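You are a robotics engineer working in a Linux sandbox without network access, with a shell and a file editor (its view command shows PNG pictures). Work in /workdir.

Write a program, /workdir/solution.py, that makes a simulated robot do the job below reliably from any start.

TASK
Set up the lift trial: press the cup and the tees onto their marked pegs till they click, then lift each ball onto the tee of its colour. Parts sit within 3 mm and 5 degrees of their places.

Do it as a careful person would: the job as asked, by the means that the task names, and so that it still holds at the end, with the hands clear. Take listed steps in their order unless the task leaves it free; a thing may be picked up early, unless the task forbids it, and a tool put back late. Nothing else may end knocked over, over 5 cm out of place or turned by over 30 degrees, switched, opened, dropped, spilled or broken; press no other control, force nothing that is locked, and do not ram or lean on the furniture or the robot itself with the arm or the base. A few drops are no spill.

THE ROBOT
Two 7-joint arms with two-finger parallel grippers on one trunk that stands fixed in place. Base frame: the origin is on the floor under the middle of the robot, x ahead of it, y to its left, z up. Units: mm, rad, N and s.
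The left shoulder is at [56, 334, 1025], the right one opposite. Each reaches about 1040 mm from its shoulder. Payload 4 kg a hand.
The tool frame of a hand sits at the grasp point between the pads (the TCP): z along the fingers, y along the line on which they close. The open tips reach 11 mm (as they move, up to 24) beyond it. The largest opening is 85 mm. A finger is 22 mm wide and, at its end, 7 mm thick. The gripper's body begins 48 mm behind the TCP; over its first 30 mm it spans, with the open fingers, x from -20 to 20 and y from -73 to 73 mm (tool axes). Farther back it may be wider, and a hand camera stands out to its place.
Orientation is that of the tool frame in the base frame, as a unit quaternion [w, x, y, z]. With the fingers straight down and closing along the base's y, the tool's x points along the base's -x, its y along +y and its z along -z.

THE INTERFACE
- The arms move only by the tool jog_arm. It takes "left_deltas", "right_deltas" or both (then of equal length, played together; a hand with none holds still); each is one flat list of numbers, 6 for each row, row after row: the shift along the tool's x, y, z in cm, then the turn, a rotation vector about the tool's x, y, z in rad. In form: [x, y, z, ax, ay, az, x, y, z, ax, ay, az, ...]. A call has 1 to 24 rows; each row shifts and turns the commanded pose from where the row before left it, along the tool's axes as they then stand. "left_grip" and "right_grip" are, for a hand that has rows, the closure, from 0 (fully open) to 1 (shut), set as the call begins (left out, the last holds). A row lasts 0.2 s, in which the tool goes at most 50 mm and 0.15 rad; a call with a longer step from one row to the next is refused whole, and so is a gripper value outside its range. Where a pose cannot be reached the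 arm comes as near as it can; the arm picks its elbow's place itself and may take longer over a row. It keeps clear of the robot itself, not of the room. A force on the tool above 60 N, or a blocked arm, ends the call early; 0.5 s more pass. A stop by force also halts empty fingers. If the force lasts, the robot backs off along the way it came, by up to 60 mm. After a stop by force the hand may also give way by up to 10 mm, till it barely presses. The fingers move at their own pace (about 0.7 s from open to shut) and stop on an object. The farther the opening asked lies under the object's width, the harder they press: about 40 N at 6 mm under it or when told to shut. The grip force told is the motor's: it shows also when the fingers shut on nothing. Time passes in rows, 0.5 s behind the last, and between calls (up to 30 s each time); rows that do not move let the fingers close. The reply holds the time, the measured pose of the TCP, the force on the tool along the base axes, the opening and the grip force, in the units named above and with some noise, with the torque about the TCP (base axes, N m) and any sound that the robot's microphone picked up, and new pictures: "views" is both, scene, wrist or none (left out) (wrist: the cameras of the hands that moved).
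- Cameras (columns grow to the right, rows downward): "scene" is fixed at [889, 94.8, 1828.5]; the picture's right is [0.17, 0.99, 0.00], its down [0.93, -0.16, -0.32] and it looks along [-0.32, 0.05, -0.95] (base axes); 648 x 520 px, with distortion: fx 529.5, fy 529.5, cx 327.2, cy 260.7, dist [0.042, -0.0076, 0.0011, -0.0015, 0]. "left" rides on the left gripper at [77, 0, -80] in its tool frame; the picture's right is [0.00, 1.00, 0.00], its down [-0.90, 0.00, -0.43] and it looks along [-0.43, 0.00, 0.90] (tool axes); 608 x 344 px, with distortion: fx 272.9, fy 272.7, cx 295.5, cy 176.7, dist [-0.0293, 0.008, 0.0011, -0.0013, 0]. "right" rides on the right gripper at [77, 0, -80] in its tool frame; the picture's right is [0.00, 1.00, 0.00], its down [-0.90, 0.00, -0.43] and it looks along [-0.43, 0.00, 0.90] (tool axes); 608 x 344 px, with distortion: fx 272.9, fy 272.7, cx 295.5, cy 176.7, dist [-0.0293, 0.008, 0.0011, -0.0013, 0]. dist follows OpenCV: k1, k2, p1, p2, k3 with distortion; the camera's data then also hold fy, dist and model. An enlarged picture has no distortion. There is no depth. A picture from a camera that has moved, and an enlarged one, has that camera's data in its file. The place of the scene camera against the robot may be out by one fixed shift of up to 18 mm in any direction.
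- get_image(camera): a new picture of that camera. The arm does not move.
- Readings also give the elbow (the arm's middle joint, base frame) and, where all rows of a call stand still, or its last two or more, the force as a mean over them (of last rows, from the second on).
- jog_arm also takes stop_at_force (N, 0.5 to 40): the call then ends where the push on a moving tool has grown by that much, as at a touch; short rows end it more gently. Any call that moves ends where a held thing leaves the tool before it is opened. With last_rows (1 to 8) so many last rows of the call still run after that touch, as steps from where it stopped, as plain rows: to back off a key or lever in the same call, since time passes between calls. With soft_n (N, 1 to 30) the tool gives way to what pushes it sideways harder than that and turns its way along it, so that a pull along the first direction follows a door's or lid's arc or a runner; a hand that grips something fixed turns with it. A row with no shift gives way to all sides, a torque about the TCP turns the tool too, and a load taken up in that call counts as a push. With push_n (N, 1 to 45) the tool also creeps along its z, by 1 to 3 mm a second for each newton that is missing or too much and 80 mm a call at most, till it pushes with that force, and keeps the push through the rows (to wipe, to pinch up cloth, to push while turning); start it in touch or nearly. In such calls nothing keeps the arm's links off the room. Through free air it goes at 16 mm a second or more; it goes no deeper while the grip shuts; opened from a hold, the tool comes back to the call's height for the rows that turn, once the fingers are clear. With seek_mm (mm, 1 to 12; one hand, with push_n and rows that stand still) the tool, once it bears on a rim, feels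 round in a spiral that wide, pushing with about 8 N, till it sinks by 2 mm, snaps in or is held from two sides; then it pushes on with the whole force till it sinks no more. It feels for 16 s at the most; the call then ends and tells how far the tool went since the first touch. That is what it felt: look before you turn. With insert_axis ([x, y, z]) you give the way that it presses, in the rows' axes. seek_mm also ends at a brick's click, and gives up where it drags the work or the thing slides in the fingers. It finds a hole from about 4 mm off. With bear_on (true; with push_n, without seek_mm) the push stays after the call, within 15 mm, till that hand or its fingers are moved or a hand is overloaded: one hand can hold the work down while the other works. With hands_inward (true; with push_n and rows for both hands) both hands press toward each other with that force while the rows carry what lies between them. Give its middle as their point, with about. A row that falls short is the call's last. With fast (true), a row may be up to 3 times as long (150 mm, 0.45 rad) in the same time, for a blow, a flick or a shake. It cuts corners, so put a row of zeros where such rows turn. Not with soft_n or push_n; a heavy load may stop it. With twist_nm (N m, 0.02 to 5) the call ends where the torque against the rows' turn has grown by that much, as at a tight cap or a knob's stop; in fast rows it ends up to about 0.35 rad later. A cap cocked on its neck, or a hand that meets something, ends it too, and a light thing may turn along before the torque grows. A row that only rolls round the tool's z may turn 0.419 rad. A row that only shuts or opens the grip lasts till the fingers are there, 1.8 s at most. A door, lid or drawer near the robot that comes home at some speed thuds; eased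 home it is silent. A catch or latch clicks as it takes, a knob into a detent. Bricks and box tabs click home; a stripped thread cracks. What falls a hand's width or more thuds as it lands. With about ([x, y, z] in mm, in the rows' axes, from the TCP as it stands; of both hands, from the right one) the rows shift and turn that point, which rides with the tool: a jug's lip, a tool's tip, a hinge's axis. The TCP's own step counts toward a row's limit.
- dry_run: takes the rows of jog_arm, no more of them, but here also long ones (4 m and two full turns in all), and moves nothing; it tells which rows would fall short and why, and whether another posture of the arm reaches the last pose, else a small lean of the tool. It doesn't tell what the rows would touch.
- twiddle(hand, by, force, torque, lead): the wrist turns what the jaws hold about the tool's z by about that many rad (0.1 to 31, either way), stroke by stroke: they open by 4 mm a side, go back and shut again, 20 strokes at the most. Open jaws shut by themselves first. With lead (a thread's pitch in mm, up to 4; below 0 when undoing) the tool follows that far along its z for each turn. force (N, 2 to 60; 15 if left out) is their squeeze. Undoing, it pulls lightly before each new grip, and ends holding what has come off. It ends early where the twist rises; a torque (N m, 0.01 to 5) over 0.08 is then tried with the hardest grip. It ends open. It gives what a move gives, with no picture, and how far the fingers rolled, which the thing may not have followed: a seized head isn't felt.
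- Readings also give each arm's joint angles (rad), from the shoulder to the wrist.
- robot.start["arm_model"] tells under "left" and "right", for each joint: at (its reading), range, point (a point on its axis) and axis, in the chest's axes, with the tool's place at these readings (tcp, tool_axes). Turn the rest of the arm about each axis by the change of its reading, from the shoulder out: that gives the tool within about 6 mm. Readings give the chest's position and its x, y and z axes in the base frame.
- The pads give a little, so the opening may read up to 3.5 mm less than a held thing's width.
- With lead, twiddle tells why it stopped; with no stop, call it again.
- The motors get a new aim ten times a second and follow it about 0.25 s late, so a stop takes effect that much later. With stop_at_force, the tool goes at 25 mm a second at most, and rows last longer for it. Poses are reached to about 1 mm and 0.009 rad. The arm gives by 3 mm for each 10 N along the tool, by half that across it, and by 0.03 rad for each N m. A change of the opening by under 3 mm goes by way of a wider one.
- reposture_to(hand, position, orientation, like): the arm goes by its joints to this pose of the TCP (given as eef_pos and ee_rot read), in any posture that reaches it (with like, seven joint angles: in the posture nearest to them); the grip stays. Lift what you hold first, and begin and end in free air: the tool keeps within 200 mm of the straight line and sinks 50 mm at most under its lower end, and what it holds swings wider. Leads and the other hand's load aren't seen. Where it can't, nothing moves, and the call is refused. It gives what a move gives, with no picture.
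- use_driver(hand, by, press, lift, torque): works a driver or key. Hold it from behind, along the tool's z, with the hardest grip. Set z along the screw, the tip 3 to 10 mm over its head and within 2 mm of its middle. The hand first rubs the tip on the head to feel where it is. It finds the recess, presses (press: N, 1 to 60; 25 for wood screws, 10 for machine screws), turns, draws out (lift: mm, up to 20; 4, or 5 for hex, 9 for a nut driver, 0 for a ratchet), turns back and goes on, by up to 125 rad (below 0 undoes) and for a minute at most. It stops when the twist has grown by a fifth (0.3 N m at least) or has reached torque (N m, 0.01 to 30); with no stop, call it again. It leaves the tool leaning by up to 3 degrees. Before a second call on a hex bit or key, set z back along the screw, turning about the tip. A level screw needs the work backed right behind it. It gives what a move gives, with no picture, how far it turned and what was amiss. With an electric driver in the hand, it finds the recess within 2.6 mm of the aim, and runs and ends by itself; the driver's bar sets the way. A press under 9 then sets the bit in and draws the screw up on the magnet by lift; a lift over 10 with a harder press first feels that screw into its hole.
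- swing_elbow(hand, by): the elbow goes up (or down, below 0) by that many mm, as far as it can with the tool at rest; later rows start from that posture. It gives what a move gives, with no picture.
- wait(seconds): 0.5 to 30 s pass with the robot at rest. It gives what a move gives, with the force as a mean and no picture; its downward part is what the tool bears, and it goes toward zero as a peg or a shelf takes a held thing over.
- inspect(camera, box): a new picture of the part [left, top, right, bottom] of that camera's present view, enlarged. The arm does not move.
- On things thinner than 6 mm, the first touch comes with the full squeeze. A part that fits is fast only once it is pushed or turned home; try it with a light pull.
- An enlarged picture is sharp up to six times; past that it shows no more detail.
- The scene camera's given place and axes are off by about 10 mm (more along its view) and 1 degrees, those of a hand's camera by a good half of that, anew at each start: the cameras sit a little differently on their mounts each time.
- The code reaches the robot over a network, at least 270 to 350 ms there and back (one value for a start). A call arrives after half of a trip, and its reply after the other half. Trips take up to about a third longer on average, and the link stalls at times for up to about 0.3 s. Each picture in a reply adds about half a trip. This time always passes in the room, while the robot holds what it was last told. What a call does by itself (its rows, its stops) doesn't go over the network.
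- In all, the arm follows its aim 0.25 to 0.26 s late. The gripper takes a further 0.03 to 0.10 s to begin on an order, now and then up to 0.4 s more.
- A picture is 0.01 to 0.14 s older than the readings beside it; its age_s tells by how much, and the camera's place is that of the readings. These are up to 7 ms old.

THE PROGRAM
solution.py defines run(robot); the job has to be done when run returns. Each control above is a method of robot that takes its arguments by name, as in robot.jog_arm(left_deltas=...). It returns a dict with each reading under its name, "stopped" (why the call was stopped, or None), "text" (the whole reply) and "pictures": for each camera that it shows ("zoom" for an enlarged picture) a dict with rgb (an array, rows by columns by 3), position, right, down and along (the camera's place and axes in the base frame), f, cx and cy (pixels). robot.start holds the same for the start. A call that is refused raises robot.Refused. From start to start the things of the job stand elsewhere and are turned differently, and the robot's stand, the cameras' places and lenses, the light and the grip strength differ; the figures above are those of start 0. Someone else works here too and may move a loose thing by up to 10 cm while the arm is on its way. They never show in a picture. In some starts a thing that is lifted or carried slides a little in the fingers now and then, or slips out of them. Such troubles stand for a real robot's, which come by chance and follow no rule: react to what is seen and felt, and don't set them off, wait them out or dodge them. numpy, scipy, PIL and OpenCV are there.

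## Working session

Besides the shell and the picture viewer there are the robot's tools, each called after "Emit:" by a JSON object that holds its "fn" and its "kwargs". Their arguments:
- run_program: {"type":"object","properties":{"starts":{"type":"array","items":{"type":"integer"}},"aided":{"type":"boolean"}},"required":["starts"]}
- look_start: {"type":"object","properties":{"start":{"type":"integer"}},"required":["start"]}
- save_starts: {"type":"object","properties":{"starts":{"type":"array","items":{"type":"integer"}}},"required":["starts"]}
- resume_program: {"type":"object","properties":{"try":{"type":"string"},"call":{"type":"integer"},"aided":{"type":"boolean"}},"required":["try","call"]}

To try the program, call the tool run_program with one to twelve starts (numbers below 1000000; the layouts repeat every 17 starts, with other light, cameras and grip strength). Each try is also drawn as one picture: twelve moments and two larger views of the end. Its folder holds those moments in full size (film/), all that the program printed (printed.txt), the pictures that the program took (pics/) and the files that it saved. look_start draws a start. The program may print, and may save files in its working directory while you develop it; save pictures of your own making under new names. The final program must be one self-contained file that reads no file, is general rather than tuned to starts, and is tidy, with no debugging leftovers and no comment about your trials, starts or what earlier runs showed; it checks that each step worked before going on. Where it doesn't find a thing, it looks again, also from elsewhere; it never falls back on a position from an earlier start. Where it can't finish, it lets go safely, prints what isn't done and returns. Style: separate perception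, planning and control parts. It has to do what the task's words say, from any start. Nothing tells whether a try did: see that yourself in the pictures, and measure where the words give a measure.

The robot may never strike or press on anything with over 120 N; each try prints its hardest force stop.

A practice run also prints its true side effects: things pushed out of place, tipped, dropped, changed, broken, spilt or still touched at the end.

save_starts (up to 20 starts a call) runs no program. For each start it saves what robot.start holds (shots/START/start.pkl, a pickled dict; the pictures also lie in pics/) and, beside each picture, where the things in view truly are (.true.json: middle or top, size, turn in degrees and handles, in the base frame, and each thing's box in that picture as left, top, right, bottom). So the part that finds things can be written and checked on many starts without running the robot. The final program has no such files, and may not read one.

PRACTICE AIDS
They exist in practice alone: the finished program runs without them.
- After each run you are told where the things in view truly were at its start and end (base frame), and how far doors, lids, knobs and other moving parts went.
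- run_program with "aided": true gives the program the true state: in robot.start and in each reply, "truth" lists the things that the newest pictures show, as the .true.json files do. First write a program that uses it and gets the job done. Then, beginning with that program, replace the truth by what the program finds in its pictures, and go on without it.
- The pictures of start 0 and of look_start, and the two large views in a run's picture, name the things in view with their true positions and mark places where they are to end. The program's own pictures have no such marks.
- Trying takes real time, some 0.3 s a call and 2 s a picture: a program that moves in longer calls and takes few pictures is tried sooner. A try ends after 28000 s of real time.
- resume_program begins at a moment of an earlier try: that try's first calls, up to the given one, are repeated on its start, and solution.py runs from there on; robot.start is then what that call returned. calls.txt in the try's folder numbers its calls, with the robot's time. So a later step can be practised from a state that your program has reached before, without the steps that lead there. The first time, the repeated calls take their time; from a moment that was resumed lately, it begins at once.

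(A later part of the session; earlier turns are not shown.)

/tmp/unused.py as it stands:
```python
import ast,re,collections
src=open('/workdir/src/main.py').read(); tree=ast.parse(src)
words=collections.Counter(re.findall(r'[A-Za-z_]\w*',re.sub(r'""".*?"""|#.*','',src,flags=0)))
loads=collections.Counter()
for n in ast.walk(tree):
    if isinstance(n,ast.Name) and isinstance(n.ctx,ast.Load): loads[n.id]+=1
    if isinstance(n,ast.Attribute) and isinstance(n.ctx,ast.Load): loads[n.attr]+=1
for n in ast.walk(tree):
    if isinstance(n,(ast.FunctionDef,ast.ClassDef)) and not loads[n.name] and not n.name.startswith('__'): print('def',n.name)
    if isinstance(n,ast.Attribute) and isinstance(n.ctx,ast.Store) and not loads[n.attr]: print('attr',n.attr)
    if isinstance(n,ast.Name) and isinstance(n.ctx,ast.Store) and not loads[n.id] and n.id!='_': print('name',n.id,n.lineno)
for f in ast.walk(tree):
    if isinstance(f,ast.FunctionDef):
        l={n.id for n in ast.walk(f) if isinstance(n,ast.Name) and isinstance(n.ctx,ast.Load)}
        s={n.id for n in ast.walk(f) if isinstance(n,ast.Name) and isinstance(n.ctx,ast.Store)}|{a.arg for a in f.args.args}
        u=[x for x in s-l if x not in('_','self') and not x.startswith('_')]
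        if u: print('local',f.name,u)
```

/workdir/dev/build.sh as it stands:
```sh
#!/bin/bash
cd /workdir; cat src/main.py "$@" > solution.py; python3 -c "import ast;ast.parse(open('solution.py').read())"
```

```bash
cd /workdir; sed -n 900,1250p src/main.py
```

```text
                     (30, 82, 0, 52, -180, -135)], float).reshape(-1, 3, 2)


def hand_solids(pose_axes, position, opening):
    corners = [np.array(list(itertools.product(*box))) for box in hand_boxes(opening)]
    return [position + (box * (1, side, 1)) @ pose_axes.T for box in corners for side in (1, -1)]


def within_reach(shoulder, pose):
    """The pose, shifted on its level as far as the arm's length asks."""
    arm = pose[:3] - WRIST_SETBACK * tool_axes(pose)[:, 2] - shoulder
    length = np.clip(norm(arm), *ARM_SPAN)
    wanted = unit(arm[:2]) * math.sqrt(max(length ** 2 - arm[2] ** 2, 0))
    return pose + (*(wanted - arm[:2]), 0, 0, 0)


def in_reach(shoulder, *poses):
    return all(norm(within_reach(shoulder, pose) - pose) < 0.1 for pose in poses)


def between(start, end, step, turn=8.0):
    """Poses after the start up to the end, at most a step and a turn (degrees) apart."""
    count = math.ceil(max(norm((end - start)[:3]) / step, norm((end - start)[3:]) / turn, 1))
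    return [start + (end - start) * (index + 1) / count for index in range(count)]


def crossing(shoulder, start, end, step):
    return [within_reach(shoulder, pose) for pose in between(start, end, step)]


def high_route(shoulder, start, end, table):
    """Up, across above everything, and down."""
    ends = [within_reach(shoulder, raised(pose, max(table + TRAVEL_HEIGHT - pose[2], 0))) for pose in (start, end)]
    return [ends[0], *crossing(shoulder, *ends, 42), end]


def viewpoint(shoulder, target, turn, tilt, table):
    """A pose at travel height whose camera looks at the target, turned that far from the arm's line."""
    pose = make_pose(target, heading_of(target - shoulder) + turn, tilt)
    place, sight = tool_axes(pose) @ CAMERA_PLACE, tool_axes(pose) @ CAMERA_SIGHT
    pose[:3] += sight * (table + TRAVEL_HEIGHT + place[2] - target[2]) / sight[2] - place
    return within_reach(shoulder, pose)


def lean_along(axis, heading):
    """How many degrees an axis leans from upright toward a heading."""
    return math.degrees(math.atan2(axis @ level_direction(heading), axis[2]))


class Grasp(NamedTuple):
    """A way to take a thing: one of its grips, the height that the fingertips stay above, and the hand's attitude."""

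    level: float
    width: float
    floor: float
    heading: float
    tilt: float

    def point(self, thing):
        return thing.origin + self.level * thing.axis

    def pose(self, thing):
        """The pads on the grip, drawn back as far as the fingertips need."""
        pose, tilt = make_pose(self.point(thing), self.heading, self.tilt), math.radians(self.tilt)
        room = pose[2] - self.floor - FINGER_WIDTH / 2 * abs(math.sin(tilt))
        pose[:3] -= max(6, finger_reach(self.width) - room / math.cos(tilt)) * tool_axes(pose)[:, 2]
        return pose


def release_pose(hold, place, heading, lean=0):
    """The pose that puts the foot of a held thing (given in tool axes) on a place, with that lean."""
    tilt = math.degrees(math.atan2(hold.axis[0], -hold.axis[2])) - lean
    return make_pose(place - hold.moved(tool_axes(make_pose(place, heading, tilt)), 0).foot, heading, tilt)


class Planner:
    """Plans the handling of one thing, held where it has a given width, by one arm among all the other things."""

    def __init__(self, world, shoulder, thing, width):
        self.world, self.shoulder, self.thing, self.width = world, shoulder, thing, width
        self.obstacles = world.obstacles(thing)

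    def clearance(self, pose, hold=None):
        """The gap from the hand, and from its load if given, to the nearest thing; 0 if it meets the table."""
        axes, boxes = tool_axes(pose), hand_boxes(self.width + SPARE_OPENING)
        lowest = pose[2] + np.minimum(*(boxes * axes[2, :, None]).T).sum(axis=0).min()
        points = (self.obstacles - pose[:3]) @ axes
        folded = np.column_stack([points[:, 0], abs(points[:, 1]), points[:, 2]])
        folded = folded[folded[:, 1] < 100, None]
        gaps = norm(folded - np.clip(folded, boxes[..., 0], boxes[..., 1]), axis=2)
        gap = min(gaps.min(initial=AMPLE_CLEARANCE + 2), hold.distance(points).min() if hold else math.inf)
        return gap if lowest > self.world.table + LEAST_CLEARANCE else 0

    def merit(self, pose, hold=None):
        """How good a pose is for coming straight down to it and going straight up; None if it won't do."""
        if not in_reach(self.shoulder, pose, raised(pose, HOVER)):
            return None
        gap = min(self.clearance(raised(pose, rise), hold) for rise in (0, 20, 45, 75, 115))
        turn = abs(pose[3] - heading_of(pose[:3] - self.shoulder))
        return gap - 0.03 * turn if gap > LEAST_CLEARANCE and turn < 150 else None

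    def headings(self, place, most_turn=100):
        return heading_of(place - self.shoulder) + np.arange(-most_turn, most_turn + 1, 10)

    def grasps(self, level):
        """The grasps at one level of the thing that are worth trying. A part that stands on its head is taken
        so that it can be laid down; one that lies against the board may be pinched from above the board's top."""
        thing, world = self.thing, self.world
        height = thing.origin[2] + level * thing.axis[2]
        floor = max(height - self.width / 2, world.table) + FINGERTIP_MARGIN
        if thing.upright and not isinstance(thing, Ball):
            floor = thing.origin[2] + FOOT_HEIGHT + FINGERTIP_MARGIN
        if thing.on_end:
            headings, tilts = self.headings(thing.middle), (15, WORK_TILT, 45) if thing.upright else (-35, 55)
        else:
            headings, tilts = heading_of(thing.axis) + np.arange(-360, 361, 180), range(-40, 41, 10)
        grasps = [Grasp(level, self.width, floor, *attitude) for attitude in itertools.product(headings, tilts)]
        shallow = world.board.origin[2] + FINGERTIP_MARGIN
        if not thing.on_end and floor < shallow < height + 1:
            grasps += [Grasp(level, self.width, shallow, heading, 0) for heading in headings]
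        return grasps

    def rated_grasps(self, level):
        """Merits and grasps, the best first: a deep grasp counts for more, as does one that stands the thing up."""
        thing, rated = self.thing, []
        for grasp in self.grasps(level):
            merit = self.merit(grasp.pose(thing))
            if merit is not None:
                final_tilt = grasp.tilt + lean_along(thing.axis, grasp.heading)
                stands = UPRIGHT_TILTS[0] < final_tilt < UPRIGHT_TILTS[1] and level == thing.grips[0][0]
                merit -= 0.2 * abs(final_tilt - WORK_TILT) if stands else 30 + 0.1 * abs(grasp.tilt - WORK_TILT)
                merit -= 3 * max(7 - (grasp.point(thing)[2] - grasp.floor), 0)
                rated.append((merit, grasp))
        return sorted(rated, reverse=True)

    def releases(self, hold, place, lean=0, on_table=False):
        """Poses for putting the held thing on a place, the best first."""
        rated = []
        for heading in self.headings(place, 140 if lean else 100):
            pose = release_pose(hold, place, heading, lean)
            merit = self.merit(pose, hold if on_table else None) if -45 < pose[4] < UPRIGHT_TILTS[1] else None
            if merit is not None and (not lean or self.can_be_stood_up(hold.moved(tool_axes(pose), pose[:3]))):
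                rated.append((merit, pose))
        return [pose for _, pose in sorted(rated, key=lambda pair: -pair[0])]

    def can_be_stood_up(self, lying):
        bearing = heading_of(lying.middle - self.shoulder)
        heading = bearing + (heading_of(lying.axis) - bearing + 180) % 360 - 180
        grasp = Grasp(*lying.grips[0], lying.foot[2] + FINGERTIP_MARGIN, heading, -WORK_TILT)
        return (self.merit(grasp.pose(lying)) or 0) > 3

    def set_downs(self, hold, near):
        """Poses for putting the held thing on bare table: standing, or else lying so that it can be stood up."""
        lying = math.copysign(90, hold.axis[0])
        for lean, radius in ((0, self.thing.radius + 30), (lying, self.thing.height / 2 + 20)):
            for spot in self.world.free_spots(near, radius)[:30]:
                yield from self.releases(hold, spot + 8 * UP, lean, on_table=True)[:1]

    def is_open(self, route, hold):
        """Whether the hand and its load pass along a route with room to spare."""
        return all(self.clearance(pose, hold) >= AMPLE_CLEARANCE
                   and hold.moved(tool_axes(pose), pose[:3]).foot[2] > self.world.table + 25 for pose in route)

    def stages(self, release):
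        """Offsets from the release, the best first, at which the hand's camera shows both the load and the board."""
        far, near = self.thing.radius + 65, 2.6 * self.thing.radius + 5
        stands = ((far, 0), (far, 35), (far, -35), (near, 0), (near, 35), (near, -35), (far, 70), (far, -70))
        return [make_pose(-back * level_direction(release[3] + swing), 0, 0) for back, swing in stands]

    def low_route(self, hold, start, release, stops):
        """Up, across as low as is clear to one of the stops (offsets from the release), on and down; empty if there
        is no such way. It rather keeps in front of the board, where a falling load would not bounce away."""
        corner = self.world.board.in_front(start[:3], self.thing.radius + 15)[:2]
        for rise in range(25, 260, 15):
            top = raised(start, rise)
            over = raised(release, max(top[2] - release[2], 28))
            for stop in over + np.array(stops) if self.is_open([top, over], hold) else ():
                to_corner, from_corner = norm(corner - top[:2]), norm(corner - stop[:2])
                straight = top + (stop - top) * to_corner / (to_corner + from_corner + 1)
                for via in np.array([*corner, *straight[2:]]), straight:
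                    route = [top, *crossing(self.shoulder, top, via, 20), *crossing(self.shoulder, via, stop, 20)]
                    if self.is_open(between(stop, over, 15) + route[::-1], hold):
                        return route + [over, release]
        return []


def grasp_options(world, arms, working, thing):
    """Pairs of an arm and a grasp for taking a thing, the best first. A standing thing is held at its upper end.
    A grasp from which the arm can reach the goal counts for more, one far over on the other arm's side for less."""
    grips = thing.grips[:1] if thing.upright else thing.grips[-1:] if thing.on_end else thing.grips
    rated = []
    for arm, (level, width) in itertools.product(arms, grips):
        planner = Planner(world, arm.shoulder, thing, width)
        for merit, grasp in planner.rated_grasps(level)[:4]:
            pose = grasp.pose(thing)
            hold = thing.moved(tool_axes(pose).T, -tool_axes(pose).T @ pose[:3])
            merit += 15 * bool(planner.releases(hold, world.goal(thing))) + 2 * (arm is working)
            merit -= 0.05 * max(-np.sign(arm.shoulder[1]) * pose[1] - 120, 0)
            rated.append((merit, (arm, grasp)))
    return [option for _, option in sorted(rated, key=lambda pair: -pair[0])]


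# ======================================================================================
# Control: moving an arm and its gripper, and checking what comes of it
# ======================================================================================

FULL_OPENING = 85
MOST_ROWS = 24
STILL = [0.0] * 6
EASY_POSTURE = [0.0, 0.0, 0.0, 2.0, 0.0, 0.6, 0.0]
EMPTY_STEP, LOADED_STEP = 45, 22  # mm a row
EMPTY_GAP = 10  # no part of the kit is as thin as this
TOUCH_FORCE, PULL_FORCE, BUMP_FORCE = 2.5, 3, 8


class Setback(Exception):
    """A step did not work out; the job looks again and tries anew."""


class Arm:
    """One arm with its gripper and what that holds."""

    def __init__(self, robot, side):
        self.robot, self.side = robot, side
        model = robot.start["arm_model"][side]
        self.shoulder = np.array(robot.start["chest position"]) + (*model["point"][0][:2], 0)
        self.roll_sense = -np.sign(np.dot(model["axis"][6], model["tool_axes"][2]))
        self.park_pose = make_pose(self.shoulder + (440, np.sign(self.shoulder[1]) * 100, 0), 0, WORK_TILT)
        self.load = self.hold = None  # the held thing, and a copy of it in tool axes
        self.held_width = None
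        self.read(robot.start)

    def read(self, reply):
        self.position = np.array(reply[f"{self.side}_eef_pos"], float)
        self.axes = Rotation.from_quat(np.roll(reply[f"{self.side}_ee_rot"], -1)).as_matrix()
        self.gap = reply[f"{self.side}_finger_gap"]
        self.elbow = np.array(reply[f"{self.side}_elbow"], float)
        joints = reply[f"{self.side}_joint angles"]
        self.wound_up = abs(joints[4]) > math.pi / 2
        about = heading_of(self.position - self.shoulder) + 25 * self.roll_sense * np.sign(joints[6])
        heading = about + (heading_of(self.axes[:, 1]) + 90 - about + 180) % 360 - 180
        self.pose = make_pose(self.position, heading, math.degrees(math.atan2(self.axes[2, 0], -self.axes[2, 2])))

    def solids(self):
        """Convex solids that enclose the hand and the arm's links."""
        joints = self.shoulder, self.elbow, self.position - WRIST_SETBACK * self.axes[:, 2]
        knob = 72 * np.vstack([circle(axis, 8) for axis in np.eye(3)])
        links = [np.vstack([joints[index] + knob, joints[index + 1] + knob]) for index in (0, 1)]
        return links + hand_solids(self.axes, self.position, self.gap)

    def fingertips(self):
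        tips = [(0, side * (self.gap / 2 + 3), finger_reach(self.gap)) for side in (1, -1)]
        return self.position + np.array(tips) @ self.axes.T

    def rows(self, poses):
        """The rows of jog_arm that lead through the poses."""
        rows, position, axes = [], self.position, self.axes
        for pose in poses:
            turn = Rotation.from_matrix(axes.T @ tool_axes(pose)).as_rotvec()
            rows.append([*(axes.T @ (pose[:3] - position) / 10), *turn])
            position, axes = pose[:3], tool_axes(pose)
        return rows

    def deltas(self, rows):
        return {f"{self.side}_deltas": [float(value) for row in rows for value in row]}

    def jog(self, rows, opening=None, **options):
        if opening is not None:
            options[f"{self.side}_grip"] = 1 - opening / FULL_OPENING
        try:
            reply = self.robot.jog_arm(**self.deltas(rows), **options)
        except self.robot.Refused as refusal:
            raise Setback(f"a move was refused: {refusal}") from refusal
        self.read(reply)
        if self.load:
            self.load.take_place_of(self.hold.moved(self.axes, self.position))
            if self.gap < EMPTY_GAP or "left the tool" in (reply["stopped"] or ""):
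                lost = self.load
                lost.lose()
                self.let_go()
                raise Setback(f"the {lost.name} slipped out of the fingers")
        return reply

    def can_follow(self, route):
        picks = np.unique(np.linspace(0, len(route) - 1, MOST_ROWS).round().astype(int))
        try:
            return "short" not in self.robot.dry_run(**self.deltas(self.rows([route[i] for i in picks])))["text"]
        except self.robot.Refused:
            return False

    def follow(self, route, opening=None, **options):
        """Moves through the poses, with a rest before the last leg."""
        poses = [self.pose]
        for index, pose in enumerate(route):
            last_leg = index and index == len(route) - 1 and norm(pose - poses[-1]) > 1
            poses += poses[-1:] * bool(last_leg) + between(poses[-1], pose, LOADED_STEP if self.load else EMPTY_STEP)
        rows = self.rows(poses[1:])
        for first in range(0, len(rows), MOST_ROWS):
            stopped = self.jog(rows[first:first + MOST_ROWS], opening, **options)["stopped"]
            if stopped:
                raise Setback(f"the {self.side} hand was stopped: {stopped}")
        if norm(self.position - route[-1][:3]) > 12:
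            raise Setback(f"the {self.side} hand fell short")

    def unwind(self):
        """Takes the easy posture, which leaves the joints room both ways, with the hand where it is."""
        orientation = np.roll(Rotation.from_matrix(self.axes).as_quat(), 1)
        with contextlib.suppress(self.robot.Refused):
            self.read(self.robot.reposture_to(hand=self.side, position=self.position.tolist(),
                                              orientation=orientation.tolist(), like=EASY_POSTURE))

    def trim(self, pose, tolerance):
        """Shifts the hand till its grasp point, or the foot of its load, is where the pose would have it."""
        point = self.hold.origin if self.load else np.zeros(3)
        for _ in range(4):
            error = pose[:3] + tool_axes(pose) @ point - self.position - self.axes @ point
            if norm(error) < tolerance:
                break
            self.jog([[*(self.axes.T @ error / 10), 0, 0, 0], STILL])

    def creep(self, rise, force):
        """Goes slowly up or down; tells whether it met that force on the way."""
        count = min(math.ceil(abs(rise) / 1.5), MOST_ROWS)
        row = [*(self.axes[2] * rise / count / 10), 0, 0, 0]
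        return bool(self.jog([row] * count, stop_at_force=force)["stopped"])

    def press(self, seek, force):
        """Feels for the peg and presses the load down on it; tells whether it clicked."""
        reply = self.jog([STILL] * 4, push_n=force, seek_mm=seek, insert_axis=list(map(float, -self.axes[2])))
        return any(sound in str(reply.get("heard")) for sound in ("snap", "click"))

    def load_is_fast(self):
        """Whether the load resists a light pull. The first of the two pulls may only take off what was pressing."""
        return all(self.creep(6, PULL_FORCE) for _ in range(2))

    def note_hold(self):
        self.hold = self.load.moved(self.axes.T, -self.axes.T @ self.position)

    def grip(self, thing, width):
        self.jog([STILL], opening=0)
        if abs(self.gap - width) > 3:
            self.jog([STILL], opening=min(max(self.gap, width) + SPARE_OPENING, FULL_OPENING))
            thing.lose()
            raise Setback(f"the fingers did not close on the {thing.name} as they should")
        self.load, self.held_width = thing, width
        self.note_hold()
        self.hold = self.hold.squared()

    def let_go(self):
        self.load = None
        self.jog([STILL], opening=self.held_width + SPARE_OPENING)
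```

```bash
cd /workdir; sed -n 1250,1590p src/main.py
```

```text
        self.jog([STILL], opening=self.held_width + SPARE_OPENING)

    def release(self):
        """Opens the fingers and lifts them off the thing."""
        self.let_go()
        self.follow([raised(self.pose, HOVER)])


# ======================================================================================
# The job
# ======================================================================================

# Looks at a place: the hand's turn and tilt, and how far beyond the place its camera aims.
CALIBRATION_LOOKS = ((0, 15, -90), (45, 35, 90), (0, 50, -90), (-45, 35, 90))
SEARCH_LOOKS = ((-25, 25, 0), (25, 40, 0))
REVIEW_LOOKS = ((20, 40, 0), (-10, 55, 0))
SEARCH_PLACES = ((700, 0), (700, -300), (700, 300), (850, 300), (850, 0), (850, -300), (700, -520), (700, 520))
PRESSES = ((4, 14), (9, 22))  # how widely to feel for a peg and how hard to press; a hard press makes the fingers slide
ROUNDS, ATTEMPTS, DRY_RUNS = 3, 7, 10


class Job:
    """The steps of the task, their checks, and what to do when one fails."""

    def __init__(self, robot):
        self.robot = robot
        self.arms = [Arm(robot, side) for side in ("right", "left")]
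        self.cameras = {name: Camera(name) for name in ("right", "left", "scene")}
        self.world = World()
        self.working = None  # the arm that is not parked
        self.postponed = set()  # things that are left for the next round

    def do(self):
        world = self.world
        self.survey()
        for _ in range(ROUNDS):
            for part in world.parts:
                self.persist(part)
            if all(part.placed for part in world.parts):
                for ball in world.balls:
                    self.persist(ball)
            self.guarded(self.review)
            if not self.undone():
                break

    def undone(self):
        return [thing.name for thing in self.world.things if not thing.placed]

    def persist(self, thing):
        for _ in range(ATTEMPTS):
            if thing.placed or thing in self.postponed:
                break
            self.guarded(self.put_in_place, thing)
        self.world.snags.clear()

    def postpone(self, thing, reason):
        print(f"The {thing.name} is left for later: {reason}.")
        self.postponed.add(thing)

    def guarded(self, step, *arguments):
        """Does a step; after a setback it frees the hand, lets things come to rest and gives None."""
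        try:
            return step(*arguments)
        except Setback as setback:
            print(f"Setback: {setback}.")
            self.free_hand()
            self.robot.wait(seconds=1.5)
            return None

    # Getting about

    def use(self, arm):
        if self.working not in (arm, None):
            self.park(self.working)
        self.working = arm

    def travel(self, arm, pose, opening):
        self.use(arm)
        route = high_route(arm.shoulder, arm.pose, pose, self.world.table)
        if route[0][2] > arm.position[2] + 15:
            arm.follow(route[:1])
        arm.follow(route[1:], opening)

    def park(self, arm):
        self.travel(arm, arm.park_pose, FULL_OPENING)
        arm.unwind()
        self.working = None

    def arm_for(self, place):
        return min(self.arms, key=lambda arm: norm(place - arm.shoulder) - 120 * (arm is self.working))

    def can_go(self, arm, route):
        self.use(arm)
        return bool(route) and arm.can_follow(route)

    # Looking

    def view(self, name):
        solids = [solid for arm in self.arms for solid in arm.solids()]
        return View(self.robot.get_image(camera=name)["pictures"][name], self.cameras[name], solids)

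    def look_at(self, arm, place, looks):
        self.use(arm)
        views = []
        for turn, tilt, beyond in looks:
            target = place + beyond * level_direction(heading_of(place - arm.shoulder))
            pose = viewpoint(arm.shoulder, target, turn, tilt, self.world.table)
            if arm.can_follow(high_route(arm.shoulder, arm.pose, pose, self.world.table)):
                self.travel(arm, pose, FULL_OPENING)
            views.append(self.view(arm.side))
        return views

    def search_places(self, hint):
        places = [np.array([x, y, self.world.table]) for x, y in SEARCH_PLACES]
        return places if hint is None else [hint] + sorted(places, key=lambda place: norm(place - hint))

    def survey(self):
        """Finds the board, corrects the cameras by it, and finds the things of the job."""
        for arm in self.arms:
            self.guarded(self.park, arm)
        board = self.world.spot_board(self.view("scene"))
        if not any(self.guarded(self.calibrate_at, place) for place in self.search_places(board and board.middle)):
            raise Setback("the board was not found")

    def calibrate_at(self, place):
        views = []
        for arm in reversed(self.arms):
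            views += self.look_at(arm, place, CALIBRATION_LOOKS)
            self.park(arm)
        return self.world.calibrate(views, self.view("scene"))

    def hunt(self, body):
        """Looks for a lost body where it was last seen and then all over the table; tells whether it was found."""
        world = self.world
        if self.working:
            self.park(self.working)
        world.update([self.view("scene")])
        for place in self.search_places(body.hint):
            world.update(self.look_at(self.arm_for(place), place, SEARCH_LOOKS) + [self.view("scene")])
            if not body.lost:
                return True
        return False

    def account_for_all(self):
        """Makes sure that nothing is unaccounted for before a hand goes down among the things."""
        if self.world.board.lost and not self.hunt(self.world.board):
            raise Setback("the board was not found again")
        for thing in self.world.things:
            if thing.lost and thing not in self.postponed and not self.hunt(thing):
                self.postpone(thing, "it is nowhere to be seen")

    def review(self):
        """Looks over the work from two sides, and then with the hands out of the way."""
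        world = self.world
        self.postponed.clear()
        views = self.look_at(self.arm_for(world.board.middle), world.board.middle, REVIEW_LOOKS)
        self.park(self.working)
        world.update(views + [self.view("scene")])

    # Handling

    def put_in_place(self, thing):
        if self.working and self.working.wound_up:
            self.park(self.working)
        self.account_for_all()
        if thing.placed or thing.lost:
            return
        if not self.world.goal_is_free(thing):
            self.postpone(thing, "something lies on its place")
            return
        option = self.choose_grasp(thing) or self.choose_after_a_look(thing)
        if not option:
            self.postpone(thing, "there is no way to take it")
            return
        arm, grasp = option
        self.pick(arm, thing, grasp)
        if not self.world.is_at_goal(thing) and not self.carry(arm):
            self.set_down(arm)
        elif isinstance(thing, Ball):
            self.seat_ball(arm)
        else:
            self.click_home(arm)

    def planner(self, arm):
        return Planner(self.world, arm.shoulder, arm.load, arm.held_width)

    def choose_grasp(self, thing):
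        """The best arm and grasp that can be carried out, or None."""
        for arm, grasp in grasp_options(self.world, self.arms, self.working, thing)[:DRY_RUNS]:
            pose = grasp.pose(thing)
            if self.can_go(arm, high_route(arm.shoulder, arm.pose, raised(pose, HOVER), self.world.table) + [pose]):
                return arm, grasp
        return None

    def choose_after_a_look(self, thing):
        self.world.update(self.look_at(self.arm_for(thing.middle), thing.middle, SEARCH_LOOKS))
        self.park(self.working)
        return None if thing.lost else self.choose_grasp(thing)

    def pick(self, arm, thing, grasp):
        """Takes a thing, looking at it from above and again between the fingers."""
        self.travel(arm, raised(grasp.pose(thing), HOVER), grasp.width + SPARE_OPENING)
        grasp = self.check_grasp(arm, thing, grasp, [self.view(arm.side), self.view("scene")], turning=True)
        arm.trim(raised(grasp.pose(thing), HOVER), 1.5)
        try:
            arm.follow([grasp.pose(thing)], stop_at_force=BUMP_FORCE)
        except Setback:
            self.world.snags.append(arm.fingertips())
            raise
        arm.trim(grasp.pose(thing), 1.5)
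        self.check_grasp(arm, thing, grasp, [self.view(arm.side)], turning=False)
        arm.trim(grasp.pose(thing), 1.5)
        arm.grip(thing, grasp.width)

    def check_grasp(self, arm, thing, grasp, views, turning):
        """The grasp, corrected by new pictures; a setback if they show that it no longer holds."""
        world, expected = self.world, copy.copy(thing)
        world.update(views)
        if thing.lost or not world.refine(thing, views[0], turning):
            if not thing.lost:
                thing.lose()
            raise Setback(f"the {thing.name} is not seen where it was")
        if norm(grasp.point(thing) - grasp.point(expected)) > 12 or thing.axis @ expected.axis < 0.95:
            raise Setback(f"the {thing.name} has moved")
        if not thing.on_end:
            grasp = grasp._replace(heading=grasp.heading + (heading_of(thing.axis) - grasp.heading + 90) % 180 - 90)
        if Planner(world, arm.shoulder, thing, grasp.width).clearance(grasp.pose(thing)) < LEAST_CLEARANCE / 2:
            raise Setback(f"something is in the way of the {thing.name}")
        return grasp

    def carry(self, arm):
        """Brings the load just short of its goal and measures both; tells whether there was a way."""
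        planner = self.planner(arm)
        for release in planner.releases(arm.hold, self.world.goal(arm.load))[:DRY_RUNS]:
            route = planner.low_route(arm.hold, arm.pose, release, planner.stages(release))
            if self.can_go(arm, route):
                arm.follow(route[:-2])
                self.measure_for_release(arm)
                return True
        return False

    def measure_for_release(self, arm):
        world, thing = self.world, arm.load
        goal = world.goal(thing)
        views = [self.view(arm.side), self.view("scene")]
        if not world.refine_held(thing, views[0], arm.position, arm.axes):
            raise Setback(f"the {thing.name} does not sit in the fingers as it should")
        arm.note_hold()
        world.update(views, held=thing)
        if not world.board.lost:
            world.fit_board(views[:1])
        if world.board.lost or norm(world.goal(thing) - goal) > 8:
            raise Setback("the board has moved")

    def line_up(self, arm, place, rise, lean=0):
        """Brings the foot of the load exactly that far over a place."""
        pose = raised(release_pose(arm.hold, place, arm.pose[3], lean), rise)
        over = raised(pose, max(arm.position[2] - pose[2], 0))
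        arm.follow([over])
        arm.trim(over, 2.5)
        arm.follow([pose], stop_at_force=BUMP_FORCE)
        arm.trim(pose, 0.8)

    def click_home(self, arm):
        """Presses a part onto its peg. It is home if it is down on the board and has clicked or resists a pull."""
        world, part = self.world, arm.load
        for press in PRESSES:
            if not world.is_at_goal(part):
                self.line_up(arm, world.goal(part), PEG_HEIGHT + 3)
            clicked = arm.press(*press)
            down = part.origin[2] < world.goal(part)[2] + PEG_HEIGHT / 2
            if down and (clicked or arm.load_is_fast()):
                part.placed = True
                part.take_place_of(world.at_goal(part))
                arm.release()
                return
            print(f"The {part.name} did not click.")
            rise = world.goal(part)[2] + PEG_HEIGHT + 4 - part.origin[2]
            arm.follow([raised(arm.pose, rise)], stop_at_force=BUMP_FORCE)
            if press == PRESSES[-1] or not self.carry(arm):
                break
        raise Setback(f"the {part.name} does not go onto its peg")

    def seat_ball(self, arm):
        """Lowers a ball till its tee bears it, lets go, and looks whether it stays."""
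        world, ball = self.world, arm.load
        self.line_up(arm, world.goal(ball), 6)
        arm.creep(-15, TOUCH_FORCE)
        ball.placed = True
        ball.take_place_of(world.at_goal(ball))
        arm.release()
        world.update([self.view(arm.side)])

    def set_down(self, arm):
        """Puts the load on bare table, to be taken anew."""
        planner = self.planner(arm)
        for release in itertools.islice(planner.set_downs(arm.hold, arm.load.middle), DRY_RUNS):
            route = planner.low_route(arm.hold, arm.pose, release, [np.zeros(5)])
            if self.can_go(arm, route):
                arm.follow(route[:-2] + [raised(release, 15)])
                self.lower_and_release(arm)
                return
        raise Setback(f"there is no free place for the {arm.load.name}")

    def lower_and_release(self, arm):
        thing = arm.load
        while not arm.creep(-30, TOUCH_FORCE) and thing.foot[2] > self.world.table - 10:
            pass
        try:
            arm.release()
        finally:
            thing.lose()

    def free_hand(self):
        """Leaves the working hand empty and above the things, as gently as can be done."""
        arm = self.working
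        for way in (self.set_down, self.lower_and_release):
            if arm and arm.load:
                try:
                    way(arm)
                except Setback as setback:
                    print(f"Setback: {setback}.")
        if arm and arm.position[2] < self.world.table + TRAVEL_HEIGHT - HOVER:
            try:
                arm.follow([within_reach(arm.shoulder, raised(arm.pose, HOVER))])
            except Setback as setback:
                print(f"Setback: {setback}.")


def run(robot):
    job = Job(robot)
    job.guarded(job.do)
    if job.working:
        job.guarded(job.park, job.working)
    undone = job.undone()
    print("Not in place: " + ", ".join(undone) + "." if undone else "The lift trial is set up.")
```

```bash
cd /workdir; dev/build.sh; cmp solution.py src/main.py && echo same; awk 'length>120' src/main.py; python3 /tmp/unused.py; grep -n -i "truth\|open(\|pickle\|trace\|debug" solution.py; cp solution.py /tmp/final_candidate1.py
```

```text
same
def run
1058:    def is_open(self, route, hold):
1076:            for stop in over + np.array(stops) if self.is_open([top, over], hold) else ():
1081:                    if self.is_open(between(stop, over, 15) + route[::-1], hold):
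```

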